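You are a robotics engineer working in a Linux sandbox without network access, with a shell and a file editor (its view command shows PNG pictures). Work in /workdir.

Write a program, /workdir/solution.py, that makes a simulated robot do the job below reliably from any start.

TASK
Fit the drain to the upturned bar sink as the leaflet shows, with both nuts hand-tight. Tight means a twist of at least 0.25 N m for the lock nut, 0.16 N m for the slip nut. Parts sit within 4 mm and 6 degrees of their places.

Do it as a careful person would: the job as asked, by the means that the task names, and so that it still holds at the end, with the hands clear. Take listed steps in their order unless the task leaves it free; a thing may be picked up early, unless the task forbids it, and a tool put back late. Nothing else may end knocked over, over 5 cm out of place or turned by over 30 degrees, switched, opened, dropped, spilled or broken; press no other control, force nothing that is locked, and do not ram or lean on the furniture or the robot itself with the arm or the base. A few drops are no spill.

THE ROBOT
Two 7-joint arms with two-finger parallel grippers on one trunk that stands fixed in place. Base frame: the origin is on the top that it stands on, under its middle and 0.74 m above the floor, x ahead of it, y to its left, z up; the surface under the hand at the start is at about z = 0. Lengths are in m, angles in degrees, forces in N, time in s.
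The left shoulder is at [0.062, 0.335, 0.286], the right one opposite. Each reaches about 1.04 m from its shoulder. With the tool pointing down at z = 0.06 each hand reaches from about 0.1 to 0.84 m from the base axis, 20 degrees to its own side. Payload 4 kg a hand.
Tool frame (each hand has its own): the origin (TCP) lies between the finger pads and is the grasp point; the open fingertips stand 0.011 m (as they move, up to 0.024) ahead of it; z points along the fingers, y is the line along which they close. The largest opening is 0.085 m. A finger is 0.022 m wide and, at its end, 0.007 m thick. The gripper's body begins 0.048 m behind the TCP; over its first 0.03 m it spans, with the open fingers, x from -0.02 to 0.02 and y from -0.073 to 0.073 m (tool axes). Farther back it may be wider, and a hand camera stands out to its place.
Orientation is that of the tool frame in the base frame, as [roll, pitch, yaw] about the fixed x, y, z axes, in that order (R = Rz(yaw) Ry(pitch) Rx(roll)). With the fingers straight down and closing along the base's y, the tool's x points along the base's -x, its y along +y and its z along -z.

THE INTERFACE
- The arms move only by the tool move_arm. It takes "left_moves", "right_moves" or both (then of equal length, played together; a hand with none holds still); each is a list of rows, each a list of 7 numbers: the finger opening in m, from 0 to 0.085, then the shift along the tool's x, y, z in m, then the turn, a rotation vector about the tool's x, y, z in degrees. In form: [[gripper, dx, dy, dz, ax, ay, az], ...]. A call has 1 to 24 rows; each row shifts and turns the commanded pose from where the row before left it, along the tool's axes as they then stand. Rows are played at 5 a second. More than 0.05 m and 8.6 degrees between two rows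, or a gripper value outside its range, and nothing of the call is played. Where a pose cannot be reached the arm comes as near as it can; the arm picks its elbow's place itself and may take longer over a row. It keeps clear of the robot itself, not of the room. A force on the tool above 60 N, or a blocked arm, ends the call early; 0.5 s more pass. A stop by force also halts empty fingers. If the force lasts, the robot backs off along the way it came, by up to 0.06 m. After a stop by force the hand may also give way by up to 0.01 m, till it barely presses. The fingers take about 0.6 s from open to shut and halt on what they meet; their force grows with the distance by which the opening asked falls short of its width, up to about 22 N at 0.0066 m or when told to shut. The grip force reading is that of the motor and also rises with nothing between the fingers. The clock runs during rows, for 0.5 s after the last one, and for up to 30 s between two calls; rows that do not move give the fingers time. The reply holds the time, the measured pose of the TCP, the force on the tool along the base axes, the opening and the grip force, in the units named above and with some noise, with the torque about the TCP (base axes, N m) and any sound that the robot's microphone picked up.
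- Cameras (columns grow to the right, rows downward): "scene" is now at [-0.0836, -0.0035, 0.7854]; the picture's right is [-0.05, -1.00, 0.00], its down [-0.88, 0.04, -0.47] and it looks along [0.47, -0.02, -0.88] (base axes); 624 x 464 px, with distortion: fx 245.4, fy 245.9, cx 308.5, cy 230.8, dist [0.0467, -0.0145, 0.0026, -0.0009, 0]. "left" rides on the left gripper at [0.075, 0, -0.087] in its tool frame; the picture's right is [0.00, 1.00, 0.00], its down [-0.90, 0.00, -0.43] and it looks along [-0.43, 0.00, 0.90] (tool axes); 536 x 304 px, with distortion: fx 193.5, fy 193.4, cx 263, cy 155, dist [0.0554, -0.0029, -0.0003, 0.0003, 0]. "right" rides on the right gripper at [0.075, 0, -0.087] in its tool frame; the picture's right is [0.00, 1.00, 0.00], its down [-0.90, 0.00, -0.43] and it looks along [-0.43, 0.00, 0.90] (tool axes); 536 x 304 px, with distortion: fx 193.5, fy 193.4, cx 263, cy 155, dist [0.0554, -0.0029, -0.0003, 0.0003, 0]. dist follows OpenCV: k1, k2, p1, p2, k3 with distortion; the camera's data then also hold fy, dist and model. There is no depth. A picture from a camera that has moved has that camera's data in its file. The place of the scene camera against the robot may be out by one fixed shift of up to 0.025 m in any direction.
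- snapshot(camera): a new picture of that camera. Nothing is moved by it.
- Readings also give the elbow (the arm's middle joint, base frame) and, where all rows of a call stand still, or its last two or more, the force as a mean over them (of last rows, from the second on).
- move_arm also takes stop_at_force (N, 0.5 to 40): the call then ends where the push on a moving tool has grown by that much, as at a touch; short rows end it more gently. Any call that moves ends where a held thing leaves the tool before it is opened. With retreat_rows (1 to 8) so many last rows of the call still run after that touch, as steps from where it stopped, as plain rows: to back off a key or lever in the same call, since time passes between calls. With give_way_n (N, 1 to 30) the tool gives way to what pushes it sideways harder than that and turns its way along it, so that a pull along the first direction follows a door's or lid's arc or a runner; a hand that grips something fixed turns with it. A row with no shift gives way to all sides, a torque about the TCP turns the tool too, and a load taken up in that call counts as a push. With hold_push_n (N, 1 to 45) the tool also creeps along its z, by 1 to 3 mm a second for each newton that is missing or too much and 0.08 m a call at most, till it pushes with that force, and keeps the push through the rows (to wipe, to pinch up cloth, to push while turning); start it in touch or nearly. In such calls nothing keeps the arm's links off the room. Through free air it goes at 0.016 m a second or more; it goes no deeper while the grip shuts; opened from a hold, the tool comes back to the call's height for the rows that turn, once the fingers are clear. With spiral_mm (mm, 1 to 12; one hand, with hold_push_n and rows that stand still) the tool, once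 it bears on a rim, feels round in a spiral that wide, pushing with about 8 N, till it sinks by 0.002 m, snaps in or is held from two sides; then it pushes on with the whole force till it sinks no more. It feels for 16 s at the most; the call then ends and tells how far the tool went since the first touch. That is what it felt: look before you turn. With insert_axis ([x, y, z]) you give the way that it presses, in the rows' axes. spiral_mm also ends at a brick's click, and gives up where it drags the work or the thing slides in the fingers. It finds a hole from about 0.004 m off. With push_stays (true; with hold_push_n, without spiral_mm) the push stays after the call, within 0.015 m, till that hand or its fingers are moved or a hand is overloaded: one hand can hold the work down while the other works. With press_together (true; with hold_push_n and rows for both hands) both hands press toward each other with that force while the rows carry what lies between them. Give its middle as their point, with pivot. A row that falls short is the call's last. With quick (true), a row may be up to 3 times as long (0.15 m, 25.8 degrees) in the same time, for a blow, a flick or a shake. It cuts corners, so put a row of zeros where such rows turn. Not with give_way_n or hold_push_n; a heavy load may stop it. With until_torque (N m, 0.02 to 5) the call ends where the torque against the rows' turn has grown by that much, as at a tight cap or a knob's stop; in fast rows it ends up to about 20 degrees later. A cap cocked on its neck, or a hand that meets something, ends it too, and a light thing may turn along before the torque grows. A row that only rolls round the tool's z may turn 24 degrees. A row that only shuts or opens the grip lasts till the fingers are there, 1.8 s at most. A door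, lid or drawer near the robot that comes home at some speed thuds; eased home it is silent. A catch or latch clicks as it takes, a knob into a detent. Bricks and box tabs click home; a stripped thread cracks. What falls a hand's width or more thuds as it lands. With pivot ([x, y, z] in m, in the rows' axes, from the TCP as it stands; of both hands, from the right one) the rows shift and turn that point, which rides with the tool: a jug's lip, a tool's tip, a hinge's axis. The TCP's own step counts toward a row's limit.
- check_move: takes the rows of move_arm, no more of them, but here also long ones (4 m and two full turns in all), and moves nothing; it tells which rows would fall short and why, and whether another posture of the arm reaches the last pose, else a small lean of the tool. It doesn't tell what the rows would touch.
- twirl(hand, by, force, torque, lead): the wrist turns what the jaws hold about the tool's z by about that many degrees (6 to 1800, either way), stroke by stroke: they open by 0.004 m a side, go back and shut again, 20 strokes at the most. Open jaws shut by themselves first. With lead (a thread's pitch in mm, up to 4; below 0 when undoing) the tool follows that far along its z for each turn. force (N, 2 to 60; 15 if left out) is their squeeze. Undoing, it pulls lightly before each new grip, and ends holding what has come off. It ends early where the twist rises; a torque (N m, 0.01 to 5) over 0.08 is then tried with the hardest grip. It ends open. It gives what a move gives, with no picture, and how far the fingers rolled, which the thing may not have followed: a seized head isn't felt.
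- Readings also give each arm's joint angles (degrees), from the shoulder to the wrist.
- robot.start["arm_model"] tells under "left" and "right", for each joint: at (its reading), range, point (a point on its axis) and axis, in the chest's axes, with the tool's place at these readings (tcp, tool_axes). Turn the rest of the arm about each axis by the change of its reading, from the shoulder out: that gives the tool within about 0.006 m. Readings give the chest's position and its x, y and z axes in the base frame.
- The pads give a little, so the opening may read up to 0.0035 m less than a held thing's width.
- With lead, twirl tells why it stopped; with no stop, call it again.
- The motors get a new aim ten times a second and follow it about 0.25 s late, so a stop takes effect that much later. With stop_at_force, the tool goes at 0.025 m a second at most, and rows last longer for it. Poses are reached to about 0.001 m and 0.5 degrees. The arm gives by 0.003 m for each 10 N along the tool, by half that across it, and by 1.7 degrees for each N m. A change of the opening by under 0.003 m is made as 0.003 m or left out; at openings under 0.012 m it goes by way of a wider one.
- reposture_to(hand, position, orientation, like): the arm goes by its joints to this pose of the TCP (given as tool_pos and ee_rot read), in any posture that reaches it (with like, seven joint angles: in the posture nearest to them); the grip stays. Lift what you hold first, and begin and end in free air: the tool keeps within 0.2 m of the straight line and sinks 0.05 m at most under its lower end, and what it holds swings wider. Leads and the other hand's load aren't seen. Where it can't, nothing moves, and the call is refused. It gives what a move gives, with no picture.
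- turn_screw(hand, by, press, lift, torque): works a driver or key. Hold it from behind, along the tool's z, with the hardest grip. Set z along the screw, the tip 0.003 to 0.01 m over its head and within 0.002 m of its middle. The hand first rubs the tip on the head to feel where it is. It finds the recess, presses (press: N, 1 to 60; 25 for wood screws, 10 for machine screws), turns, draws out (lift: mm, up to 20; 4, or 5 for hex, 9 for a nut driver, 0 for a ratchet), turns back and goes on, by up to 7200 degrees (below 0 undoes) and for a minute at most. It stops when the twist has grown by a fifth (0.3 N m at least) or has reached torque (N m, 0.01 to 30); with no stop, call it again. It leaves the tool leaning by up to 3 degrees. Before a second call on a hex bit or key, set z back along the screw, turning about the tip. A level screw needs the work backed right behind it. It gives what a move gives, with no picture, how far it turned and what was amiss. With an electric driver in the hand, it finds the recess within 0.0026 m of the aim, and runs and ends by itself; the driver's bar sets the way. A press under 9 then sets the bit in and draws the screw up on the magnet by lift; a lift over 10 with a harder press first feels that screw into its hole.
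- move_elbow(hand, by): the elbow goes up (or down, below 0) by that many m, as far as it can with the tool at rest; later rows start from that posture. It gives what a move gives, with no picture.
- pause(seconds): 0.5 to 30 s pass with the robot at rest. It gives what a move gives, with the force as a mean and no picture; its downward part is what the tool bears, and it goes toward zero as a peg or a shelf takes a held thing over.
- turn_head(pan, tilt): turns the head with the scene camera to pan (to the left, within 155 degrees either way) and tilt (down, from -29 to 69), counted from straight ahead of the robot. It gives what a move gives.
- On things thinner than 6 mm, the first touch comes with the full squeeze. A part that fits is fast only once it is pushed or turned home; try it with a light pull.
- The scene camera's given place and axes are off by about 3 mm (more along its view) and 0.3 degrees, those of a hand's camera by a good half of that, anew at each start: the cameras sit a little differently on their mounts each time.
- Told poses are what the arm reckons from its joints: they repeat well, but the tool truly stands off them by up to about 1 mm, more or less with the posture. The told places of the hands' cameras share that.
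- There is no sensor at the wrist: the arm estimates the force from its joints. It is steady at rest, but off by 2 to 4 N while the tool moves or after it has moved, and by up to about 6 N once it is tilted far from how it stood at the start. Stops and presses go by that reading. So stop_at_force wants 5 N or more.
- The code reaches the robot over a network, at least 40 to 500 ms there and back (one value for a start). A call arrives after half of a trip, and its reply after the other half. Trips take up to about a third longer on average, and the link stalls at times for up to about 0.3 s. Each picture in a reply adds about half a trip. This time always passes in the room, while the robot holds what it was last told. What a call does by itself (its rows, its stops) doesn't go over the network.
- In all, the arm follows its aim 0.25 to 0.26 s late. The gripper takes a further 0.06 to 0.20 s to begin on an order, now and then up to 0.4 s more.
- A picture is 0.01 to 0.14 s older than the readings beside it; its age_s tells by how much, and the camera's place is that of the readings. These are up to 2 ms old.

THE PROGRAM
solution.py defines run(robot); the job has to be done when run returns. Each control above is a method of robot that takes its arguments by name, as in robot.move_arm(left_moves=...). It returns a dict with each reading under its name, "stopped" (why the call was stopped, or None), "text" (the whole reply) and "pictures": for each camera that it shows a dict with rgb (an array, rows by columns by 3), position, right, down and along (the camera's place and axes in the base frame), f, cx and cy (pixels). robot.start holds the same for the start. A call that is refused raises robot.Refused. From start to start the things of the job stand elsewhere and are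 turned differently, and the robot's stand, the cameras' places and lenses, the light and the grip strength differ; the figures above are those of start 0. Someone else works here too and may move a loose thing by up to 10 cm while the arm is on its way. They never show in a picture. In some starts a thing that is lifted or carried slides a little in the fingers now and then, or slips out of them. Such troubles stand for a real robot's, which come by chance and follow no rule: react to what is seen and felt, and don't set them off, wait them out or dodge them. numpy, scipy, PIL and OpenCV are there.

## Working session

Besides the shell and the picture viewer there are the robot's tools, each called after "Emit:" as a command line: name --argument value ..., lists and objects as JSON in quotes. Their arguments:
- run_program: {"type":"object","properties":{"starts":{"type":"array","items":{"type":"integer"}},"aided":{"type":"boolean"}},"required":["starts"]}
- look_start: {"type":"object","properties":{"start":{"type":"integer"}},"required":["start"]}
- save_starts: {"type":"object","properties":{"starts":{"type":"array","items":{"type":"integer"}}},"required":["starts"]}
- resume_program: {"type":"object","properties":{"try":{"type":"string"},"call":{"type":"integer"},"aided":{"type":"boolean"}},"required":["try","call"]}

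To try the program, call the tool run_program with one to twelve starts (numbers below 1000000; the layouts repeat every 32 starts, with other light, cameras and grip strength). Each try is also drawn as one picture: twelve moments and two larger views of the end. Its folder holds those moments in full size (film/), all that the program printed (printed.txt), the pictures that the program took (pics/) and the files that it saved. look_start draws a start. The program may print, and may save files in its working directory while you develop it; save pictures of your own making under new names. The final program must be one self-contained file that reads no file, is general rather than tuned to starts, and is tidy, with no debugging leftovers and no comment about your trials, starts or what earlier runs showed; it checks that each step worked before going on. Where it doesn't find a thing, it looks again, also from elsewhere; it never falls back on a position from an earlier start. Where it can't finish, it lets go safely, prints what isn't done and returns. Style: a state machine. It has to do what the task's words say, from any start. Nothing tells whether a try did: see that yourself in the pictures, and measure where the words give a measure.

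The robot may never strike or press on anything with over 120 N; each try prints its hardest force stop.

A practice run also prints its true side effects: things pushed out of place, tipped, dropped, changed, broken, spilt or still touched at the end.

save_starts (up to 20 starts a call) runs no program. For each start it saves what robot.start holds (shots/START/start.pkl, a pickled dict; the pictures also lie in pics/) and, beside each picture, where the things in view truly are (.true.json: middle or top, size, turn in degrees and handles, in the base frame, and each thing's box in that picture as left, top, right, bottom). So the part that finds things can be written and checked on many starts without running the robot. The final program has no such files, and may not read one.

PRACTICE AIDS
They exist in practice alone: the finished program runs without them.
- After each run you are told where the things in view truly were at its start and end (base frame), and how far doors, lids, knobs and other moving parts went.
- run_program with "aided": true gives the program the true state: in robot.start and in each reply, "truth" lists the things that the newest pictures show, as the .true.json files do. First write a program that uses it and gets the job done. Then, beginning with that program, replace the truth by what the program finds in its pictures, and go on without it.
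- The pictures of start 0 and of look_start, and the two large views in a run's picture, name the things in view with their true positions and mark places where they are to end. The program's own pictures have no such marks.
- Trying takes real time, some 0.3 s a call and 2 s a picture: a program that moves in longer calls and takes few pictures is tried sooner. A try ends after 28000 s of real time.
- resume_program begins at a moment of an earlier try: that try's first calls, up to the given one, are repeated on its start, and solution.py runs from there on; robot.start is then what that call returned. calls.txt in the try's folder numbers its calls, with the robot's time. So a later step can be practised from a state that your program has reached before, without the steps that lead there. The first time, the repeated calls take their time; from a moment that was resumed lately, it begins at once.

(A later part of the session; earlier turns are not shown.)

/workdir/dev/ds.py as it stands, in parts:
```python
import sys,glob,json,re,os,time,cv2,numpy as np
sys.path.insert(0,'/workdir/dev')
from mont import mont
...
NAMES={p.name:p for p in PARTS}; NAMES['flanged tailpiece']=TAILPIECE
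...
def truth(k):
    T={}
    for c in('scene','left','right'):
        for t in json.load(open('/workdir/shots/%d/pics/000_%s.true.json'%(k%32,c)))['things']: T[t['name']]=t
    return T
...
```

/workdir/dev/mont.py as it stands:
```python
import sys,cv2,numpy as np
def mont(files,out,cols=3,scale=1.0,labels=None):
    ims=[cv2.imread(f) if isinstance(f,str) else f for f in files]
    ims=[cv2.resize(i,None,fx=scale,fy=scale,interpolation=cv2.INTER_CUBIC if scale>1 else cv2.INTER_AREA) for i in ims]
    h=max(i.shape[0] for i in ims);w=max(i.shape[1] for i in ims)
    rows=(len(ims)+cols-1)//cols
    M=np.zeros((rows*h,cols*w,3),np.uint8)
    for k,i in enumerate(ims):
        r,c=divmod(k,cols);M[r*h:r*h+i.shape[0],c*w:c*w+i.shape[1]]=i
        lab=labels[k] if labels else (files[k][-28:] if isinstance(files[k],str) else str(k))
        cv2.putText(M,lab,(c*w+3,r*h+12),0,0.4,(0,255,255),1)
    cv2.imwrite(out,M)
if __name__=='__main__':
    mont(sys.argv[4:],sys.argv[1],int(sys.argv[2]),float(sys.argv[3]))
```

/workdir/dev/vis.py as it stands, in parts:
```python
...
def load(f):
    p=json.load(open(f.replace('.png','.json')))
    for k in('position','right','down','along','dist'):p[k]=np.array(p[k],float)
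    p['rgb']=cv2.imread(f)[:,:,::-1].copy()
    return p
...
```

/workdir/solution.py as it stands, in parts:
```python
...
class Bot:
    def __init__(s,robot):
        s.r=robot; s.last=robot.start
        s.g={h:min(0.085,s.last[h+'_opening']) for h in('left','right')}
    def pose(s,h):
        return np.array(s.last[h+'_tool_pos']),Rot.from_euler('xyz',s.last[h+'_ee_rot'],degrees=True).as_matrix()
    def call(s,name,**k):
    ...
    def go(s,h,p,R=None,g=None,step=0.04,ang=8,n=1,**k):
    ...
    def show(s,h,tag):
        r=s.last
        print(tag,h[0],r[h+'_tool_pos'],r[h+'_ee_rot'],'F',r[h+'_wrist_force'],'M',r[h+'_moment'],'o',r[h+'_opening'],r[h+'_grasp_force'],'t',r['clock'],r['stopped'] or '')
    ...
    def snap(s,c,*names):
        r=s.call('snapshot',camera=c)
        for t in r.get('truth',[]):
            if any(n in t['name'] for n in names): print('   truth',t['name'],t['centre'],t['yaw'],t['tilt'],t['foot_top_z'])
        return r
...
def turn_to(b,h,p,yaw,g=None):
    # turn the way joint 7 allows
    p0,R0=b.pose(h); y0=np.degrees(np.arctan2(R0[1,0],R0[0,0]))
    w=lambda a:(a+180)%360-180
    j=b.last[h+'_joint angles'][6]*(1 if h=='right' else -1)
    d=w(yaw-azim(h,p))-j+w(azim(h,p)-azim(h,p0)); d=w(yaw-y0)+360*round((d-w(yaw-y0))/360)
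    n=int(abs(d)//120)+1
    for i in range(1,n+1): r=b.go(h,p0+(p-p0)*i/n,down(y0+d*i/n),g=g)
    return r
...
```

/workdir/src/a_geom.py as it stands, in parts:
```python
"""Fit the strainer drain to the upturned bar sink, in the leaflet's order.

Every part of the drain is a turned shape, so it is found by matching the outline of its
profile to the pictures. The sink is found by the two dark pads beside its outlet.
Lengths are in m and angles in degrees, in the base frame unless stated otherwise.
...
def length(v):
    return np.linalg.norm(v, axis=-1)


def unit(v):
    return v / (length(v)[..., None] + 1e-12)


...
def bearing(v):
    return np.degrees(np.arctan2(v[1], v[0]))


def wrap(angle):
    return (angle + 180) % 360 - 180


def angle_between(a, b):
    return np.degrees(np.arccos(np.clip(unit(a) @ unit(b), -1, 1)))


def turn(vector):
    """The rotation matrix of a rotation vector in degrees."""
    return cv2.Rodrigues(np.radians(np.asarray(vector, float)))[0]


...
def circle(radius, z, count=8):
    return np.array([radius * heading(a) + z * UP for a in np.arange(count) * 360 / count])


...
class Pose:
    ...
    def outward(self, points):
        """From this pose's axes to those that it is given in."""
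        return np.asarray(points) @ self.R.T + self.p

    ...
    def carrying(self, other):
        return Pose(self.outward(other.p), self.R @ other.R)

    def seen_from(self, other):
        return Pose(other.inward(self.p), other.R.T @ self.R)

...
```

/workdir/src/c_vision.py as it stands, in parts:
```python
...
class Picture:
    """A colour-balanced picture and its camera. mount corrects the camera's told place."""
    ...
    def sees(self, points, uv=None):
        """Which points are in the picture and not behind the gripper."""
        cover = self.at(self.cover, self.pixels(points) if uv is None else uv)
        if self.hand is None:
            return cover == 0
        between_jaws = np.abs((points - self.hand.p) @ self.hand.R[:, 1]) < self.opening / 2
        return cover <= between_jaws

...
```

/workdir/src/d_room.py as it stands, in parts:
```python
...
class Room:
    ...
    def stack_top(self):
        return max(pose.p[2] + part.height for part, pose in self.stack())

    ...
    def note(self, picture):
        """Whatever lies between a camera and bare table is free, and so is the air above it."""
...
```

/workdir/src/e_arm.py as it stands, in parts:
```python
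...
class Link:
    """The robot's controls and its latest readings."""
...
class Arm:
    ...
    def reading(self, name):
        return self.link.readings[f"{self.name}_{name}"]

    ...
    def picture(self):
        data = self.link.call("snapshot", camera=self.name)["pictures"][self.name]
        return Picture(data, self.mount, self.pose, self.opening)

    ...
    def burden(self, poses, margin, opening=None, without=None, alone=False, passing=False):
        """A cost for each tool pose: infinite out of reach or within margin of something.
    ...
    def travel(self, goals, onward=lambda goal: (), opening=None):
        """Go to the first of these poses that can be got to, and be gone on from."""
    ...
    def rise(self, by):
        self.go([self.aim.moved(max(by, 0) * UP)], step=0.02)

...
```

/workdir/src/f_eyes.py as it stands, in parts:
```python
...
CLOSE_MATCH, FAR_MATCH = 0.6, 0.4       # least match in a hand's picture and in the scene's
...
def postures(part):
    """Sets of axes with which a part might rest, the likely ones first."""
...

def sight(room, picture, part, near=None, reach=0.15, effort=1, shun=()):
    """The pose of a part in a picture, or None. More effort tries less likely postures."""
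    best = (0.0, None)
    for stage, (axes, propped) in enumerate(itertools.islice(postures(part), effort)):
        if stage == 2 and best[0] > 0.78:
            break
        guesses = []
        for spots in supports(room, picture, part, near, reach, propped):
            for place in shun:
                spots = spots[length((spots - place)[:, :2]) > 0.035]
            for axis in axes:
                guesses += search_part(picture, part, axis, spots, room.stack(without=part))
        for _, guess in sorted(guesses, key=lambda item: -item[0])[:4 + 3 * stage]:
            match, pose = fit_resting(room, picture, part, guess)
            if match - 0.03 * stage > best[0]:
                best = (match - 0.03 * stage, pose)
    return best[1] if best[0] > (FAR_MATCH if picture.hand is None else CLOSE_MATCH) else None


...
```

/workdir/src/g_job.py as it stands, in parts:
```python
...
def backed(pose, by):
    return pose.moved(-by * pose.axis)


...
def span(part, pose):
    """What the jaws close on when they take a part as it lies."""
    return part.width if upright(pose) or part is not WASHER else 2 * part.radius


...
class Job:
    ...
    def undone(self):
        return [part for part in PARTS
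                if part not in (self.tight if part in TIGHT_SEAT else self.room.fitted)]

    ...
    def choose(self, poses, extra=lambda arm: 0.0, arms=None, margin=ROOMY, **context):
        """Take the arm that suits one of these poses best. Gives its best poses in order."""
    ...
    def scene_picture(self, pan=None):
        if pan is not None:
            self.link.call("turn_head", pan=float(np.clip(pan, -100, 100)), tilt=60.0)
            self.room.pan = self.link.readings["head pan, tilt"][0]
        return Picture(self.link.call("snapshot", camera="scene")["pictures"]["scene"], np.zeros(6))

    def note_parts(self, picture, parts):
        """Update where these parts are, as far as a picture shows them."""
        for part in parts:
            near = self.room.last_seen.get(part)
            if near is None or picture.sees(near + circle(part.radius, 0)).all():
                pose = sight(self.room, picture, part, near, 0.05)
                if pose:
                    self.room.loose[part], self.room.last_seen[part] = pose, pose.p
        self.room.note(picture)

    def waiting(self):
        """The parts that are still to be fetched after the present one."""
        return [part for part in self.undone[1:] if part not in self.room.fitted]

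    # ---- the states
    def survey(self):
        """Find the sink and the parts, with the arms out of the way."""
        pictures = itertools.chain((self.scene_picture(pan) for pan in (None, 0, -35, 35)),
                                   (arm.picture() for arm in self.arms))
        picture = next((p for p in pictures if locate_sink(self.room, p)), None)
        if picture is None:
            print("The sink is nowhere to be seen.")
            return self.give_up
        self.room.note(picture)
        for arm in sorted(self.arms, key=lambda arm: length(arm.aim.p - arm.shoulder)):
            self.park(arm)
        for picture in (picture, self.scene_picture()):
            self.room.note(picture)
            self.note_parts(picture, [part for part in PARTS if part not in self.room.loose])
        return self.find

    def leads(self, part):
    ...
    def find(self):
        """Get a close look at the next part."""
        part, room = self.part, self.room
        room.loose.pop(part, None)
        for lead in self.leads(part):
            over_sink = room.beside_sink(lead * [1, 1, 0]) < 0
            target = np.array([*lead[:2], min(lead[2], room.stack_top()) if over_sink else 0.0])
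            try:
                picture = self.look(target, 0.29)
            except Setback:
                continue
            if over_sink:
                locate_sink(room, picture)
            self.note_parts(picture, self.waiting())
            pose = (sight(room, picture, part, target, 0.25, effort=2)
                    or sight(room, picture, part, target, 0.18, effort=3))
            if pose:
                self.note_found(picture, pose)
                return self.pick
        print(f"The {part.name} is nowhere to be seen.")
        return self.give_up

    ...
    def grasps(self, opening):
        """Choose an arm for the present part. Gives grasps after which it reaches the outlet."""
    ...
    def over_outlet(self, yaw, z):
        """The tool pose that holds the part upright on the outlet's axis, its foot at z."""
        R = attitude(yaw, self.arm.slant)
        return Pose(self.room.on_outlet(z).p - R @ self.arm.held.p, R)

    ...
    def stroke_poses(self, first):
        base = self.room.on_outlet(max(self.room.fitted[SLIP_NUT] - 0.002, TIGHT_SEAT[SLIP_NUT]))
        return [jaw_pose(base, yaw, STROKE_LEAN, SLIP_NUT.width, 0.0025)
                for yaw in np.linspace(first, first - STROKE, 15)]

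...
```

```bash
cd /workdir && cat > dev/z_dev.py <<'E'


# ======== development harness
import pickle, time, traceback
DEV = dict(truth={}, n=0, job=None, log=[], state='')
_call = Link.call
def call(self, control, **a):
    r = _call(self, control, **a)
    DEV['n'] += 1
    if control == 'snapshot':
        DEV['truth'] = {t['name'].replace('flanged ', ''): t for t in r.get('truth', [])}
    elif control != 'check_move':
        ex = [l for l in r['text'].split('\n') if not l.startswith(('clock','left_','right_','chest','head pan','taken','left joints','right joints'))]
        if ex: print('     >>', DEV['n'], control, [e[:110] for e in ex])
    elif 'fall short' in r['text']:
        print('     >> check', r['text'][-150:].replace('\n', ' '))
    return r
Link.call = call
_pinit = Picture.__init__
def pinit(self, data, mount, hand=None, opening=None):
    _pinit(self, data, mount, hand, opening)
    job = DEV['job']; self.truth = DEV['truth']
    ok, jpg = cv2.imencode('.png', data['rgb'])
    d = {k: v for k, v in data.items() if k != 'rgb'}
    rec = dict(n=DEV['n'], state=DEV['state'], data=d, png=jpg, mount=mount, hand=None if hand is None else (hand.p, hand.R), opening=opening, truth=self.truth,
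               part=job.undone[0].name if job.undone else None, arm=job.arm.name, load=bool(job.arm.load), held=None if job.arm.held is None else (job.arm.held.p, job.arm.held.R),
               sink=None if job.room.sink is None else (job.room.sink.p, job.room.sink.R), fitted={p.name: z for p, z in job.room.fitted.items()})
    with open('log.pkl', 'ab') as f: pickle.dump(rec, f)
Picture.__init__ = pinit
def mm(v): return np.round(np.asarray(v) * 1000, 1).tolist()
def err(part, pose, picture):
    t = picture.truth.get(part.name)
    s = 'at %s tilt %.0f' % (mm(pose.p), angle_between(pose.axis, UP))
    if t: s += ' err %s (true tilt %s)' % (mm(pose.outward(part.height / 2 * UP) - t['centre']), t['tilt'])
    return s
def hook(name, show):
    f = globals()[name]
    def g(*a, **k):
        r = f(*a, **k); s = show(r, *a, **k)
        if s: print('   ', DEV['n'], name, s)
        return r
    globals()[name] = g
def _sink(r, room, picture, held=()):
    t = picture.truth.get('bar sink')
    return '%s %s yaw %.1f' % (r, mm(room.sink.p[:2]) if room.sink else None, bearing(room.sink.R[:, 0]) if room.sink else 0) + (' err %s' % mm(room.sink.p[:2] - t['centre'][:2]) if t and r else '')
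hook('locate_sink', _sink)
hook('calibrate', lambda r, room, v: '%d views %s %s sink %s' % (len(v), mm(r[:3]), np.round(r[3:], 2), mm(room.sink.p[:2])))
def _sight(r, room, picture, part, *a, **k):
    if picture.hand is not None and part is not DEV['job'].part and r is not None and part.name in picture.truth and length(r.outward(part.height / 2 * UP) - picture.truth[part.name]['centre']) < 0.008: return
    if picture.hand is not None and part is not DEV['job'].part and not picture.truth: return
    return '%s %s' % (part.name, err(part, r, picture) if r else None)
hook('sight', _sight)
def _held(r, picture, part, held):
    pose = picture.hand.carrying(r)
    return 'kept' if r is held else 'slide %s %.1f  %s' % (mm(r.p - held.p), angle_between(r.axis, held.axis), err(part, pose, picture))
hook('fit_held', _held)
def _seat(r, room, picture, part):
    t = picture.truth.get(part.name)
    return '%s %s' % (part.name, r and round(r * 1000, 1)) + (' true %s %s tilt %s' % (t['centre'], t['foot_top_z'], t['tilt']) if t else '')
hook('fit_seated', _seat)
def method(cls, name, show):
    f = getattr(cls, name)
    def g(self, *a, **k):
        r = f(self, *a, **k); print('   ', DEV['n'], self.name, name, show(self, r, *a, **k)); return r
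    setattr(cls, name, g)
method(Arm, 'travel', lambda s, r, *a, **k: '%s yaw %.0f lean %.0f q %s' % (np.round(r.p, 3), wrap(r.yaw), r.lean, np.round(s.reading('joint angles')).astype(int).tolist()))
method(Arm, 'feel_toward', lambda s, r, goal, **k: '%s left %s F %s' % (r, mm(goal.p - s.pose.p), s.reading('wrist_force')) + (' foot %.4f' % s.pose.outward(s.held.p)[2] if s.load else ''))
method(Arm, 'grasp', lambda s, r, *a: 'opening %.4f force %s held %s slant %.0f' % (s.opening, s.reading('grasp_force'), mm(s.held.p), s.slant))
method(Arm, 'stroke', lambda s, r, *a: '%.0f %s opening %.4f M %s F %s' % (r[0], r[1], s.opening, s.reading('moment'), s.reading('wrist_force')))
def state(name):
    f = getattr(Job, name)
    def g(self):
        DEV['state'] = name
        print('== %s [%s] call %d t=%.0f' % (name, self.undone[0].name if self.undone else '', DEV['n'], self.link.readings['clock']))
        return f(self)
    setattr(Job, name, g)
for n in 'survey find pick stand_up place check tighten_lock_nut tighten_slip_nut confirm recover finish give_up'.split():
    if hasattr(Job, n): state(n)
def run(robot):
    job = DEV['job'] = Job(robot)
    try:
        if 'dev_main' in globals(): dev_main(job)
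        else: job.run()
    except Exception:
        print(traceback.format_exc()[-1500:])
E
cat > dev/build.sh <<'E'
#!/bin/bash
# build.sh final | dev [extra files]
cd /workdir
if [ "$1" = final ]; then cat src/[a-z]_*.py > solution.py; else shift; cat src/[a-z]_*.py dev/z_dev.py "$@" > solution.py; fi
python3 -c "import ast;ast.parse(open('solution.py').read())" && wc -l solution.py
E
chmod +x dev/build.sh; dev/build.sh dev
cat > dev/fake.py <<'E'
# planning test with a kinematic stand-in for the robot
import sys,pickle; sys.path.insert(0,'/workdir/dev')
import ds; from ds import *
G=ds.__dict__
class Fake:
    class Refused(Exception): pass
    def __init__(s,k):
        s.start=pickle.load(open('/workdir/shots/%d/start.pkl'%k,'rb')); s.r=dict(s.start); s.rows=0
    def snapshot(s,camera): return dict(pictures=s.start['pictures'])
    def check_move(s,**k): return dict(text='ok')
    def move_arm(s,**k):
        s.r=dict(s.r)
        for h in HANDS:
            if h+'_moves' in k:
                P=Pose(np.array(s.r[h+'_tool_pos']),Rotation.from_euler('xyz',s.r[h+'_ee_rot'],degrees=True).as_matrix())
                for r in k[h+'_moves']:
                    P=P.carrying(Pose(np.array(r[1:4]),turn(r[4:]))); s.rows+=1
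                s.r[h+'_tool_pos']=P.p; s.r[h+'_ee_rot']=Rotation.from_matrix(P.R).as_euler('xyz',degrees=True); s.r[h+'_opening']=r[0]
                sh=np.array([.06,.33 if h=='left' else -.33,.286]); w=P.p-WRIST*P.axis; d=w-sh; L=length(d)
                a=np.arcsin(d[2]/L)+np.arccos(np.clip((UPPER_ARM**2+L*L-FOREARM**2)/(2*UPPER_ARM*L),-1,1))
                s.r[h+'_elbow']=sh+UPPER_ARM*(np.cos(a)*unit(d*[1,1,0])+np.sin(a)*UP)
                s.r[h+'_joint angles']=[0]*6+[wrap(P.yaw-bearing(d))*(1 if h=='right' else -1)]
        return s.r
for k in map(int,sys.argv[1:]):
    t0=time.time(); f=Fake(k); job=Job(f); room=job.room; T=truth(k)
    job.survey()
    out=['%d sink %s'%(k,np.round(room.sink.p[:2],3))]
    for n,t in T.items():
        if n in NAMES:
            p=NAMES[n]; true=Pose(np.array([*t['centre'][:2],t['foot_top_z'][0]]),np.eye(3))
            e=length(room.loose[p].p-true.p) if p in room.loose else 9
            if e>0.035: out.append('   survey %s off %.3f'%(n,e))
            room.loose[p]=true
    room.sink.p[:2]=T['bar sink']['centre'][:2]
    if GASKET in room.loose and RING in room.loose: job.ribs=bearing(room.loose[GASKET].p-room.loose[RING].p)+90
    room.note(job.scene_picture())
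    line=''
    for part in PARTS:
        if part not in room.loose: room.fitted[part]=part.seat; job.tight.add(part); line+=' -- |'; continue
        try:
            pose=room.loose[part]; opening=0.032 if part in RINGS else min(span(part,pose)+0.022,WIDEST)
            g=job.grasps(opening); arm=job.arm
            c=arm.burden(g[:1],SNUG,opening,part,True)[0]
            arm.travel([backed(x,STANDOFF) for x in g],opening=opening); arm.go([g[0]]); arm.jaws=part.width; arm.go([g[0]])
            arm.load=part; arm.held=pose.seen_from(arm.pose); arm.gripped=0; del room.loose[part]; arm.rise(0.03)
            hover=room.stack_top()+0.032
            goals=job.choose([job.over_outlet(y,hover) for y in YAWS],arms=[arm],margin=SNUG)
            c2=arm.burden(goals[:1],SNUG)[0]; arm.travel(goals); arm.load=None
            line+=' %s %3.0f %4.1f %4.1f |'%(arm.name[0],g[0].lean,c,c2)
            room.fitted[part]=part.seat; job.tight.add(part)
        except Setback as e:
            line+=' FAIL %s %s|'%(part.name,e); room.fitted[part]=part.seat; job.tight.add(part); job.arm.load=None
    arcs=[job.stroke_poses(y) for y in YAWS]
    line+=' arc '+' '.join('%.1f'%min(a.burden(x,0.0,STROKE_OPENING,SLIP_NUT,True).max() for x in arcs) for a in job.arms)
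    print(out[0],line,'%.0fs'%(time.time()-t0),*out[1:],flush=True)
E
python3 dev/fake.py 0 1 7
```

```text
1649 solution.py
0 sink [ 0.36  -0.035]  l -24  3.9  0.0 | r   0  0.5  0.0 | r  -8  0.3  0.0 | r  -8  0.4  0.0 | r -32  1.8  0.0 | l  -8  0.6  0.0 | r   0  0.0  0.0 | arc 5.4 6.2 7s
1 sink [ 0.356 -0.033]  l -16  0.0  0.0 | l  -8  0.0  0.0 | r  -8  0.0  0.0 | r   0  0.0  0.0 | -- | l -24  1.3  0.0 | l   0  0.0  0.0 | arc 5.4 6.2 7s    survey flanged tailpiece off 0.439
7 sink [ 0.286 -0.227]  r   0  0.0  0.0 | r   0  0.0  0.0 | r   0  0.0  0.0 | r  -8  0.0  0.0 | r -32  8.4  0.0 | l   8  0.0  0.0 | r -16  0.0  0.0 | arc 9.3 inf 8s    survey tailpiece washer off 9.000    survey flanged tailpiece off 0.257
```

```bash
cd /workdir && python3 - <<'E'
s=open('src/f_eyes.py').read()
s=s.replace('''def sight(room, picture, part, near=None, reach=0.15, effort=1, shun=()):
    """The pose of a part in a picture, or None. More effort tries less likely postures."""
''','''def sight(room, picture, part, near=None, reach=0.15, effort=1, shun=()):
    """The pose of a part in a picture, or None."""
    match, pose = best_match(room, picture, part, near, reach, effort, shun)
    return pose if match > (FAR_MATCH if picture.hand is None else CLOSE_MATCH) else None


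def best_match(room, picture, part, near=None, reach=0.15, effort=1, shun=()):
    """What looks most like a part, as match and pose. More effort tries less likely postures."""
''')
s=s.replace('''    return best[1] if best[0] > (FAR_MATCH if picture.hand is None else CLOSE_MATCH) else None
''','''    return best
''')
open('src/f_eyes.py','w').write(s)
s=open('src/g_job.py').read()
s=s.replace('''    def note_parts(self, picture, parts):
        """Update where these parts are, as far as a picture shows them."""
        for part in parts:
            near = self.room.last_seen.get(part)
            if near is None or picture.sees(near + circle(part.radius, 0)).all():
                pose = sight(self.room, picture, part, near, 0.05)
                if pose:
                    self.room.loose[part], self.room.last_seen[part] = pose, pose.p
        self.room.note(picture)

    def waiting(self):
        """The parts that are still to be fetched after the present one."""
        return [part for part in self.undone[1:] if part not in self.room.fitted]
''','''    def note_waiting(self, picture):
        """Update where the later parts are, as far as a hand's picture shows them."""
        room = self.room
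        for part in self.undone[1:]:
            near = room.last_seen.get(part)
            pose = near is not None and sight(room, picture, part, near, 0.04)
            pose = pose or sight(room, picture, part, picture.camera.p, 0.45)
            if pose:
                room.loose[part], room.last_seen[part] = pose, pose.p
        room.note(picture)
''')
s=s.replace("self.note_parts(picture, self.waiting())","self.note_waiting(picture)")
s=s.replace('''        for picture in (picture, self.scene_picture()):
            self.room.note(picture)
            self.note_parts(picture, [part for part in PARTS if part not in self.room.loose])
        return self.find
''','''        pictures = (picture, self.scene_picture())
        self.room.note(pictures[1])
        for part in (GASKET, RING, WASHER, LOCK_NUT, SLIP_NUT, SHELL, TAILPIECE):
            match, pose = max((best_match(self.room, picture, part) for picture in pictures),
                              key=lambda found: found[0])
            if match > FAR_MATCH:
                self.room.loose[part], self.room.last_seen[part] = pose, pose.p
        return self.find
''')
open('src/g_job.py','w').write(s)
E
dev/build.sh dev; (python3 dev/fake.py $(seq 2 16) > /tmp/f1.txt 2>&1 &  python3 dev/fake.py $(seq 17 31) > /tmp/f2.txt 2>&1; wait); cat /tmp/f1.txt /tmp/f2.txt
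```

```text
1656 solution.py
2 sink [ 0.37  -0.038]  r  16  0.3  0.0 | r   0  1.3  0.0 | l   0  0.0  0.0 | r   0  0.0  0.0 | r   0  0.0  0.0 | r  -8  1.3  0.0 | l   0  0.0  0.0 | arc 5.4 6.2 14s
3 sink [ 0.369 -0.222]  r   0  0.0  0.0 | r   0  0.0  0.0 | r -24  6.8  0.0 | r  -8  0.6  0.0 | r -24  7.4  0.0 | r   0  0.1  0.0 | r -24  7.4  0.0 | arc 10.1 inf 14s    survey tailpiece washer off 9.000    survey slip nut off 0.490
4 sink [ 0.309 -0.076]  l  -8  0.2  0.0 | l  -8  0.7  0.0 | r   0  0.1  0.0 | -- | r  -8  0.1  0.0 | r   0  0.1  0.0 | l  -8  0.9  0.0 | arc 6.0 inf 13s    survey flanged tailpiece off 0.368
5 sink [ 0.38  -0.231]  r   0  0.0  0.0 | r   0  1.3  0.0 | r   0  0.0  0.0 | r  -8  1.9  0.0 | r -16  1.5  0.0 | r   0  0.1  0.0 | r -32  9.3  0.0 | arc 10.1 inf 12s    survey slip nut off 0.410
6 sink [ 0.381 -0.092]  r   8  0.0  0.0 | r   0  0.0  0.0 | r   0  0.0  0.0 | r -16  2.7  0.0 | r -32  2.6  0.0 | r   0  0.1  0.0 | l  16  0.4  0.0 | arc 5.9 inf 15s    survey flanged tailpiece off 0.527
7 sink [ 0.286 -0.227]  r   0  0.0  0.0 | r   0  0.0  0.0 | r   0  0.0  0.0 | r  -8  0.0  0.0 | r -32  8.4  0.0 | l   8  0.0  0.0 | r -16  0.0  0.0 | arc 9.3 inf 12s    survey tailpiece washer off 9.000    survey flanged tailpiece off 0.257
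8 sink [ 0.369 -0.239]  r   0  0.0  0.0 | r   0  0.0  0.0 | r  -8  0.0  0.0 | FAIL lock nut neither hand can get to where it is needed| r -32 10.2  0.0 | r -24  9.2  0.0 | r -32  2.0  0.0 | arc 10.1 inf 13s    survey tailpiece washer off 9.000    survey flanged tailpiece off 0.467    survey slip nut off 0.480
9 sink [ 0.286 -0.228]  r   0  0.0  0.0 | r  -8  0.0  0.0 | r  -8  0.0  0.0 | l   0  0.4  0.1 | r   0  0.2  0.0 | l   8  0.0  0.0 | r   0  0.0  0.0 | arc 9.3 inf 13s
10 sink [ 0.331 -0.085]  r   0  0.0  0.0 | r   0  0.0  0.0 | r  -8  0.1  0.0 | l   0  0.0  0.0 | r -16  1.5  0.0 | l  16  3.1  0.0 | r -16  0.2  0.0 | arc 6.0 inf 13s
11 sink [ 0.363 -0.041]  l -16  0.3  0.0 | l  -8  0.2  0.0 | l   8  0.1  0.0 | r   0  0.0  0.0 | r  -8  0.0  0.0 | r   0  0.1  0.0 | r  -8  0.1  0.0 | arc 5.4 6.2 14s
12 sink [ 0.36 -0.04]  r  16  0.2  0.0 | r   0  0.0  0.0 | r  -8  0.1  0.0 | l   0  0.1  0.0 | r -16  0.1  0.0 | r   0  0.1  0.0 | r -16  1.4  0.0 | arc 5.4 6.2 12s
13 sink [ 0.379 -0.024]  l  -8  0.2  0.0 | l  -8  0.3  0.0 | l   0  0.0  0.0 | r  -8  0.0  0.0 | r  -8  0.0  0.0 | l   0  0.3  0.0 | r -24  1.3  0.0 | arc 5.4 6.2 13s    survey tailpiece washer off 9.000
14 sink [ 0.362 -0.036]  r  16  0.7  0.0 | r   0  0.0  0.0 | l   0  0.0  0.0 | r   0  0.0  0.0 | r -16  0.0  0.0 | r   0  0.1  0.0 | r   0  0.1  0.0 | arc 5.4 6.2 12s
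15 sink [ 0.304 -0.14 ]  r   0  0.0  0.0 | r   0  0.0  0.0 | r -24  0.9  0.0 | r  -8  0.0  0.0 | r  -8  2.7  0.0 | r   0  0.3  0.0 | r  -8  0.1  0.0 | arc 6.2 inf 14s    survey lock shell off 0.320
16 sink [ 0.311 -0.091]  r   8  0.0  0.0 | r   0  0.0  0.0 | l   0  0.2  0.0 | r   0  0.0  0.0 | r -24  9.2  0.0 | r   0  0.1  0.0 | r  -8  0.4  0.0 | arc 6.0 inf 11s    survey tailpiece washer off 9.000    survey flanged tailpiece off 0.386
17 sink [ 0.322 -0.063]  r  16  1.3  0.0 | r   0  0.0  0.0 | r   0  0.0  0.0 | l  -8  0.2  0.0 | r  -8  0.0  0.0 | r   0  0.0  0.0 | r  -0  0.0  0.0 | arc 6.0 inf 14s
18 sink [ 0.327 -0.078]  r   8  0.0  0.0 | r   0  0.0  0.0 | r   0  0.2  0.0 | r   0  0.1  0.0 | r -16  0.0  0.0 | r   0  0.7  0.0 | l   8  0.2  0.0 | arc 6.0 inf 14s
19 sink [ 0.365 -0.019]  l  -8  0.5  0.0 | r   0  0.0  0.0 | r  -8  0.0  0.0 | l   0  0.0  0.0 | r -32  4.8  0.0 | r -24  2.2  0.0 | l   8  0.0  0.0 | arc 5.4 6.2 14s    survey flanged tailpiece off 0.501
20 sink [0.317 0.14 ]  l   0  0.0  0.0 | l  -8  0.0  0.0 | r   8  0.0  0.0 | l -24  2.3  0.0 | l   0  0.0  0.0 | l   0  0.0  0.0 | l   0  0.0  0.0 | arc inf 7.3 12s
21 sink [ 0.379 -0.031]  r   8  0.3  0.0 | r   0  0.3  0.0 | l   0  0.0  0.0 | r   8  0.5  0.0 | r -16  2.1  0.0 | r   8  0.2  0.0 | r  -8  0.6  0.0 | arc 5.4 6.2 13s    survey flanged tailpiece off 0.444
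22 sink [ 0.372 -0.04 ]  r  16  1.4  0.0 | r  24  1.3  0.0 | r  -8  0.1  0.0 | r   0  0.0  0.0 | r -32  0.8  0.0 | r -16  4.1  0.0 | l   0  0.0  0.0 | arc 5.4 6.2 13s    survey flanged tailpiece off 0.577
23 sink [ 0.369 -0.015]  r  16  2.2  0.0 | r   0  0.0  0.0 | l   8  0.0  0.0 | r   0  0.0  0.0 | r  -8  0.0  0.0 | r -24  2.0  0.0 | r  -8  0.0  0.0 | arc 5.4 6.2 14s
24 sink [ 0.306 -0.243]  r   0  0.0  0.0 | r   0  0.0  0.0 | l   8  0.5  0.0 | l   0  0.3  0.1 | r   0  0.0  0.0 | r   0  0.0  0.0 | r   0  0.0  0.0 | arc 9.3 inf 12s
25 sink [ 0.383 -0.023]  r   8  3.2  0.0 | r   0  0.0  0.0 | l  -8  0.0  0.0 | l   8  0.2  0.0 | r -16  0.5  0.0 | r   0  0.0  0.0 | r  -8  0.0  0.0 | arc 5.4 6.2 14s
26 sink [ 0.364 -0.021]  r  16  0.5  0.0 | r   0  0.0  0.0 | r  -8  0.1  0.0 | r   0  0.0  0.0 | r -32  1.7  0.0 | l  -8  0.6  0.0 | r  -8  0.0  0.0 | arc 5.4 6.2 14s
27 sink [ 0.376 -0.096]  r   8  0.0  0.0 | r   0  0.0  0.0 | r -24  0.4  0.0 | r -16  3.9  0.0 | r -16  1.3  0.0 | r   0  0.1  0.0 | r   0  0.0  0.0 | arc 5.9 inf 14s
28 sink [ 0.371 -0.014]  l -16  0.0  0.0 | r   0  0.0  0.0 | r -24  0.0  0.0 | r  -8  0.4  0.0 | r   0  0.1  0.0 | r   0  0.1  0.0 | r  -8  0.0  0.0 | arc 5.4 6.2 12s    survey slip nut off 0.473
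29 sink [ 0.372 -0.045]  l  -8  1.0  0.0 | r   0  0.3  0.0 | l   0  0.0  0.0 | r   0  0.3  0.0 | r  -8  0.0  0.0 | r   0  0.2  0.0 | r -16  0.6  0.0 | arc 5.4 6.2 15s
30 sink [ 0.359 -0.036]  l -16  0.3  0.0 | l  -8  0.5  0.0 | l  24  0.3  0.0 | r  -8  0.0  0.0 | r  -8  0.3  0.0 | r   0  0.0  0.0 | r   0  0.0  0.0 | arc 5.4 6.2 15s
31 sink [0.392 0.16 ]  l   0  0.0  0.0 | l   0  0.8  0.0 | r   0  0.0  0.0 | r  -8  0.0  0.0 | l  -8  0.0  0.0 | l   0  0.1  0.0 | l   0  0.0  0.0 | arc inf 8.1 12s
```

Emit:
run_program --starts '[1]' --aided true

```text
start 1: the program ran to its end; ended at 1428 s after 542 calls; force stops 0; side effects: none; picture: runs/020_start1/film.png
truly, at the start (base frame, m): rubber gasket middle [0.301, 0.352, 0.02], turned -66.0 degrees; friction ring middle [0.356, 0.228, 0.019], turned -66.0 degrees; lock shell middle [0.411, -0.294, 0.021], turned -179.0 degrees; flanged tailpiece middle [0.147, -0.325, 0.038], turned 84.0 degrees; lock nut middle [0.535, -0.333, 0.005], turned -54.0 degrees; slip nut middle [0.226, -0.254, 0.008], turned 29.0 degrees; bar sink middle [0.36, -0.03, 0.097], turned -90.0 degrees; sink clip carton middle [0.68, -0.51, 0.04], turned -97.0 degrees
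truly, at the end (base frame, m): rubber gasket middle [0.356, -0.026, 0.129], turned -55.0 degrees; friction ring middle [0.356, -0.027, 0.131], turned -71.0 degrees; lock shell middle [0.357, -0.026, 0.153], turned -166.0 degrees; tailpiece washer middle [0.357, -0.026, 0.196], turned -111.0 degrees; flanged tailpiece middle [0.147, -0.325, 0.038], turned 84.0 degrees; lock nut middle [0.357, -0.026, 0.178], turned -89.0 degrees; slip nut middle [0.226, -0.254, 0.008], turned 29.0 degrees; seal rest middle [0.329, 0.29, 0.009], turned -66.0 degrees
1, 22.9] (true tilt 0)
== pick [tailpiece] call 512 t=1306
    515 left travel [0.277 0.455 0.38 ] yaw 30 lean 0 q [-54, -9, -19, 101, -3, 88, 6]
    517 right travel [ 0.18  -0.044  0.155] yaw 0 lean 26 q [150, 31, 80, 133, -12, 32, -64]
    518 sight tailpiece None
== find [tailpiece] call 518 t=1328
    520 right travel [ 0.227 -0.042  0.212] yaw 0 lean 25 q [149, 25, 89, 126, -4, 41, -60]
    521 locate_sink True [357.7, -26.4] yaw 90.1 err [0.7, -0.4]
    521 sight tailpiece at [342.0, -29.6, 127.0] tilt 0 err [195.0, 295.4, 127.0] (true tilt 0)
== pick [tailpiece] call 521 t=1342
    523 right travel [ 0.296 -0.03   0.261] yaw 0 lean 32 q [144, 25, 92, 120, 1, 42, -56]
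    524 sight slip nut None
    524 sight slip nut None
    524 sight tailpiece at [375.9, -105.8, 149.0] tilt 90 err [190.9, 219.3, 111.0] (true tilt 0)
== pick [tailpiece] call 524 t=1351
Setback: neither hand can get to where it is needed.
== recover [tailpiece] call 524 t=1351
== check [tailpiece] call 525 t=1362
    527 right travel [ 0.4   -0.026  0.3  ] yaw 0 lean -12 q [67, 35, 57, 74, -32, 98, -14]
    528 locate_sink True [356.5, -25.8] yaw 90.1 err [-0.5, 0.2]
    528 fit_seated tailpiece None true [0.147, -0.325, 0.038] [0.0, 0.076] tilt 0
The tailpiece is not in its place.
    528 sight tailpiece at [314.6, -23.1, 140.4] tilt 40 err [191.9, 301.3, 131.6] (true tilt 0)
== pick [tailpiece] call 528 t=1366
Setback: neither hand can get to where it is needed.
== recover [tailpiece] call 528 t=1366
== check [tailpiece] call 529 t=1376
    531 right travel [ 0.399 -0.026  0.3  ] yaw 0 lean -12 q [68, 35, 57, 74, -32, 97, -14]
    532 locate_sink True [356.7, -25.8] yaw 89.9 err [-0.3, 0.2]
    532 fit_seated tailpiece None true [0.147, -0.325, 0.038] [0.0, 0.076] tilt 0
The tailpiece is not in its place.
    532 sight tailpiece at [361.2, -25.1, 153.8] tilt 18 err [225.9, 299.3, 151.9] (true tilt 0)
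== pick [tailpiece] call 532 t=1378
    534 right travel [ 0.418 -0.027  0.286] yaw -0 lean -26 q [53, 44, 50, 61, -38, 112, -12]
    535 sight tailpiece at [240.5, -14.3, 32.1] tilt 40 err [71.7, 321.7, 23.3] (true tilt 0)
== pick [tailpiece] call 535 t=1390
    537 right travel [0.169 0.032 0.149] yaw 8 lean 26 q [111, 38, 26, 100, 14, 66, -82]
    538 sight tailpiece None
== give_up [tailpiece] call 538 t=1404
    542 right travel [-0.025 -0.477  0.38 ] yaw -120 lean 0 q [-16, -45, 34, 109, 24, 108, -71]
Not done: the tailpiece is not fitted.
Not done: the slip nut is not fitted.
```

```bash
cd /workdir && cut -c1-170 runs/020_start1/printed.txt | head -175
```

```text
== survey [rubber gasket] call 0 t=0
    1 locate_sink True [356.2, -32.9] yaw 89.9 err [-3.8, -2.9]
    4 right travel [ 0.06 -0.5   0.38] yaw -90 lean 0 q [-30, -28, 30, 109, 13, 95, -31]
    7 left travel [0.301 0.395 0.38 ] yaw 15 lean 0 q [16, -11, 24, 102, 5, 88, -7]
== find [rubber gasket] call 8 t=20
    10 left travel [ 0.366 -0.006  0.256] yaw -111 lean 25 q [32, 19, 1, 99, -29, 61, 94]
    11 locate_sink True [362.1, -29.7] yaw 90.0 err [2.1, 0.3]
    13 left travel [ 0.344 -0.007  0.256] yaw -51 lean 25 q [60, 6, 12, 117, -4, 33, 5]
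    14 locate_sink True [361.6, -29.7] yaw 90.2 err [1.6, 0.3]
    16 left travel [ 0.333 -0.034  0.256] yaw 9 lean 25 q [91, 20, 29, 100, 18, 56, -82]
    17 locate_sink True [361.8, -29.9] yaw 90.0 err [1.8, 0.1]
    17 calibrate 3 views [0.0, -0.0, 1.6] [ 0.05 -0.    0.  ] sink [361.9, -29.9]
    19 left travel [0.343 0.367 0.175] yaw 15 lean 0 q [25, 9, 37, 127, -8, 46, 2]
    20 sight lock shell None
    20 sight lock shell None
    20 sight lock nut None
    20 sight lock nut None
    20 sight tailpiece washer None
    20 sight tailpiece None
    20 sight tailpiece None
    20 sight slip nut None
    20 sight slip nut None
    20 sight rubber gasket at [302.3, 353.2, 18.0] tilt 0 err [1.3, 1.2, -0.5] (true tilt 0)
== pick [rubber gasket] call 20 t=47
    22 left travel [0.356 0.359 0.112] yaw -57 lean -16 q [24, 25, 23, 123, 5, 44, 50]
    23 sight friction ring None
    23 sight friction ring None
    23 sight lock shell None
    23 sight lock shell None
    23 sight lock nut None
    23 sight lock nut None
    23 sight tailpiece washer None
    23 sight tailpiece None
    23 sight tailpiece None
    23 sight slip nut None
    23 sight slip nut None
    25 left feel_toward False left [0.5, 0.6, 0.7] F [0.8, -0.1, 0.8]
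    28 left grasp opening 0.0107 force 36.4 held [3.1, 48.5, 23.1] slant -16
== place [rubber gasket] call 29 t=73
    32 left travel [0.399 0.002 0.248] yaw -45 lean -16 q [53, 37, 17, 69, -8, 92, 8]
    33 fit_held slide [-1.6, -0.0, 1.2] 0.6  at [360.3, -27.7, 224.9] tilt 0 err [0.3, 0.3, -1.6] (true tilt 0)
    33 locate_sink True [361.9, -29.6] yaw 89.9 err [1.9, 0.4]
    36 fit_held slide [0.5, -0.0, -0.2] 0.3  at [362.4, -30.0, 224.9] tilt 1 err [0.4, 0.0, -1.6] (true tilt 1)
    36 locate_sink True [361.9, -29.7] yaw 89.9 err [1.9, 0.3]
    38 fit_held slide [-0.2, -0.0, -0.0] 0.1  at [362.3, -29.9, 204.4] tilt 0 err [0.3, 0.1, -1.1] (true tilt 1)
    38 locate_sink True [361.8, -29.7] yaw 89.9 err [1.8, 0.3]
    41 left feel_toward False left [-0.6, 0.1, 1.1] F [0.0, -0.4, 1.2] foot 0.1584
== check [rubber gasket] call 43 t=97
    45 left travel [ 0.392 -0.06   0.232] yaw -45 lean -12 q [57, 40, 16, 64, -10, 89, 3]
    46 locate_sink True [361.9, -29.6] yaw 89.9 err [1.9, 0.4]
    46 fit_seated rubber gasket 125.8 true [0.359, -0.03, 0.129] [0.127, 0.13] tilt 0
== find [friction ring] call 46 t=100
    48 left travel [0.393 0.194 0.175] yaw -45 lean 0 q [38, 17, 20, 115, -7, 49, 31]
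    49 sight lock shell None
    49 sight lock shell None
    49 sight lock nut None
    49 sight lock nut None
    49 sight tailpiece washer None
    49 sight tailpiece None
    49 sight tailpiece None
    49 sight slip nut None
    49 sight slip nut None
    49 sight friction ring at [358.4, 228.6, 18.0] tilt 0 err [2.4, 0.6, -0.0] (true tilt 0)
== pick [friction ring] call 49 t=104
    52 left travel [0.016 0.494 0.38 ] yaw 105 lean 0 q [-20, -36, 34, 109, 20, 101, -52]
    55 right travel [ 0.385 -0.046  0.257] yaw -35 lean 0 q [33, 20, -11, 92, 4, 69, -80]
    56 locate_sink True [360.8, -31.1] yaw 90.1 err [0.8, -1.1]
    58 right travel [ 0.34  -0.052  0.256] yaw 45 lean 25 q [23, 0, -21, 122, 0, 32, 1]
    59 locate_sink True [359.3, -29.2] yaw 90.1 err [-0.7, 0.8]
    61 right travel [ 0.343 -0.006  0.257] yaw 125 lean 0 q [26, 22, -31, 92, 12, 69, 65]
    62 locate_sink True [359.9, -30.7] yaw 90.3 err [-0.1, -0.7]
    62 calibrate 3 views [0.2, -0.3, 3.3] [ 0.05  0.13 -0.  ] sink [360.2, -30.8]
    64 right travel [0.331 0.182 0.112] yaw 123 lean 16 q [37, 47, -31, 82, 10, 49, 59]
    65 sight lock shell None
    65 sight lock shell None
    65 sight lock nut None
    65 sight lock nut None
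    65 sight tailpiece washer None
    65 sight tailpiece None
    65 sight tailpiece None
    65 sight slip nut None
    65 sight slip nut None
    68 right feel_toward False left [-0.8, 0.1, 0.7] F [1.3, 0.7, -0.4]
    71 right grasp opening 0.0099 force 37.4 held [-2.3, 48.5, 22.3] slant 16
== place [friction ring] call 72 t=159
    75 right travel [ 0.32  -0.058  0.247] yaw 120 lean 16 q [3, 16, -37, 106, -8, 59, 84]
    76 fit_held slide [-1.6, -0.0, -0.3] 0.3  at [361.0, -31.6, 224.9] tilt 0 err [0.0, -0.6, -0.1] (true tilt 0)
    76 locate_sink True [360.3, -30.4] yaw 90.3 err [0.3, -0.4]
    79 fit_held slide [-0.0, -0.0, 0.9] 0.5  at [360.0, -30.4, 224.3] tilt 1 err [0.0, -0.4, -0.7] (true tilt 0)
    79 locate_sink True [359.9, -30.5] yaw 90.1 err [-0.1, -0.5]
    81 fit_held slide [0.3, -0.0, -1.1] 0.2  at [360.1, -31.0, 205.9] tilt 0 err [0.1, -0.0, -0.1] (true tilt 1)
    81 locate_sink True [360.3, -30.3] yaw 90.2 err [0.3, -0.3]
    84 right feel_toward False left [-0.1, 0.4, 1.4] F [0.6, -0.4, -0.2] foot 0.1598
== check [friction ring] call 86 t=183
    88 right travel [0.349 0.011 0.235] yaw 105 lean -12 q [44, 29, -18, 84, 17, 77, 39]
    89 locate_sink True [360.2, -31.1] yaw 90.2 err [0.2, -1.1]
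    89 fit_seated friction ring 128.7 true [0.36, -0.031, 0.131] [0.13, 0.132] tilt 0
== find [lock shell] call 89 t=186
    91 right travel [ 0.406 -0.251  0.175] yaw 90 lean 0 q [3, 17, -12, 114, 5, 49, 72]
    92 sight tailpiece washer None
    92 sight tailpiece None
    92 sight lock shell at [410.3, -293.9, -0.0] tilt 0 err [-0.7, 0.1, -0.0] (true tilt 0)
== pick [lock shell] call 92 t=190
    95 right travel [ 0.422 -0.314  0.127] yaw -60 lean -16 q [5, 28, 18, 110, -25, 56, -32]
    96 sight tailpiece washer None
    96 sight slip nut None
    96 sight slip nut None
    99 right feel_toward False left [0.5, 0.2, -0.2] F [0.9, 0.7, 1.6]
    101 right grasp opening 0.0577 force 37.1 held [12.2, 0.0, 54.2] slant -16
== place [lock shell] call 102 t=213
    105 right travel [ 0.362 -0.033  0.28 ] yaw -45 lean -16 q [38, 19, 8, 91, -18, 75, -71]
    106 fit_held slide [-0.3, -0.0, -0.1] 1.7  at [360.6, -31.3, 225.4] tilt 2 err [1.0, -0.7, 0.4] (true tilt 0)
    106 locate_sink True [360.3, -30.4] yaw 90.1 err [0.3, -0.4]
    108 fit_held slide [0.7, -0.0, -0.3] 0.1  at [361.2, -31.4, 225.6] tilt 0 err [0.1, -1.3, 0.6] (true tilt 2)
    108 locate_sink True [360.6, -30.5] yaw 90.2 err [0.6, -0.5]
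    111 fit_held slide [-1.3, -0.0, 0.9] 0.6  at [360.1, -29.4, 204.7] tilt 1 err [0.3, -0.5, -0.3] (true tilt 2)
    111 locate_sink True [360.4, -30.6] yaw 90.1 err [0.4, -0.6]
    115 right feel_toward False left [0.2, -0.1, -3.7] F [0.1, 0.0, 7.0] foot 0.1317
== check [lock shell] call 117 t=241
    119 right travel [ 0.391 -0.061  0.237] yaw -45 lean -12 q [37, 22, 8, 94, -16, 68, -68]
    120 locate_sink True [360.1, -30.6] yaw 90.0 err [0.1, -0.6]
    120 fit_seated lock shell 130.3 true [0.36, -0.03, 0.153] [0.132, 0.174] tilt 0
== find [lock nut] call 120 t=243
    122 right travel [ 0.56  -0.376  0.175] yaw -60 lean 0 q [7, 34, 19, 87, -12, 62, -45]
    123 sight tailpiece None
    123 sight tailpiece None
    123 sight slip nut None
    123 sight slip nut None
    123 sight lock nut at [540.5, -341.2, 18.0] tilt 0 err [5.5, -8.2, 17.5] (true tilt 0)
== pick [lock nut] call 123 t=248
    125 right travel [ 0.541 -0.341  0.114] yaw 15 lean 0 q [-2, 35, -1, 95, 1, 50, 16]
    126 sight tailpiece washer None
    126 sight tailpiece washer None
    126 sight tailpiece None
    126 sight tailpiece None
    126 sight slip nut None
    126 sight slip nut None
    126 sight lock nut at [536.4, -332.7, 3.6] tilt 5 err [1.8, 0.3, 3.1] (true tilt 0)
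== pick [lock nut] call 126 t=266
    128 right travel [ 0.545 -0.333  0.099] yaw 15 lean -5 q [-2, 40, -1, 89, 1, 56, 15]
    129 sight tailpiece washer None
    129 sight tailpiece washer None
    129 sight tailpiece None
    129 sight tailpiece None
    129 sight slip nut None
    129 sight slip nut None
    132 right feel_toward False left [-0.6, 0.1, 0.6] F [1.3, 0.7, 2.5]
Setback: the jaws did not close on the lock nut.
== recover [lock nut] call 135 t=292
== find [lock nut] call 136 t=294
    138 right travel [ 0.585 -0.32   0.175] yaw 15 lean 0 q [0, 36, -2, 81, 1, 63, 13]
    139 sight tailpiece washer None
    139 sight tailpiece washer None
    139 sight tailpiece None
    139 sight tailpiece None
    139 sight slip nut None
    139 sight slip nut None
    139 sight lock nut at [540.4, -311.1, 10.4] tilt 4 err [6.5, 1.6, 9.9] (true tilt 0)
== pick [lock nut] call 139 t=296
    141 right travel [ 0.542 -0.317  0.106] yaw 15 lean -0 q [-3, 37, -4, 94, -2, 50, 16]
    142 sight tailpiece washer None
    142 sight tailpiece washer None
    142 sight tailpiece None
    142 sight tailpiece None
    142 sight slip nut None
    142 sight slip nut None
    145 right feel_toward False left [0.3, -0.5, 0.1] F [0.3, -0.4, 0.7]
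Setback: the jaws did not close on the lock nut.
== recover [lock nut] call 147 t=324
== find [lock nut] call 148 t=326
    150 right travel [ 0.587 -0.299  0.175] yaw 15 lean 0 q [2, 36, -2, 81, 1, 63, 11]
    151 sight tailpiece washer None
    151 sight tailpiece washer None
    151 sight tailpiece None
    151 sight tailpiece None
```

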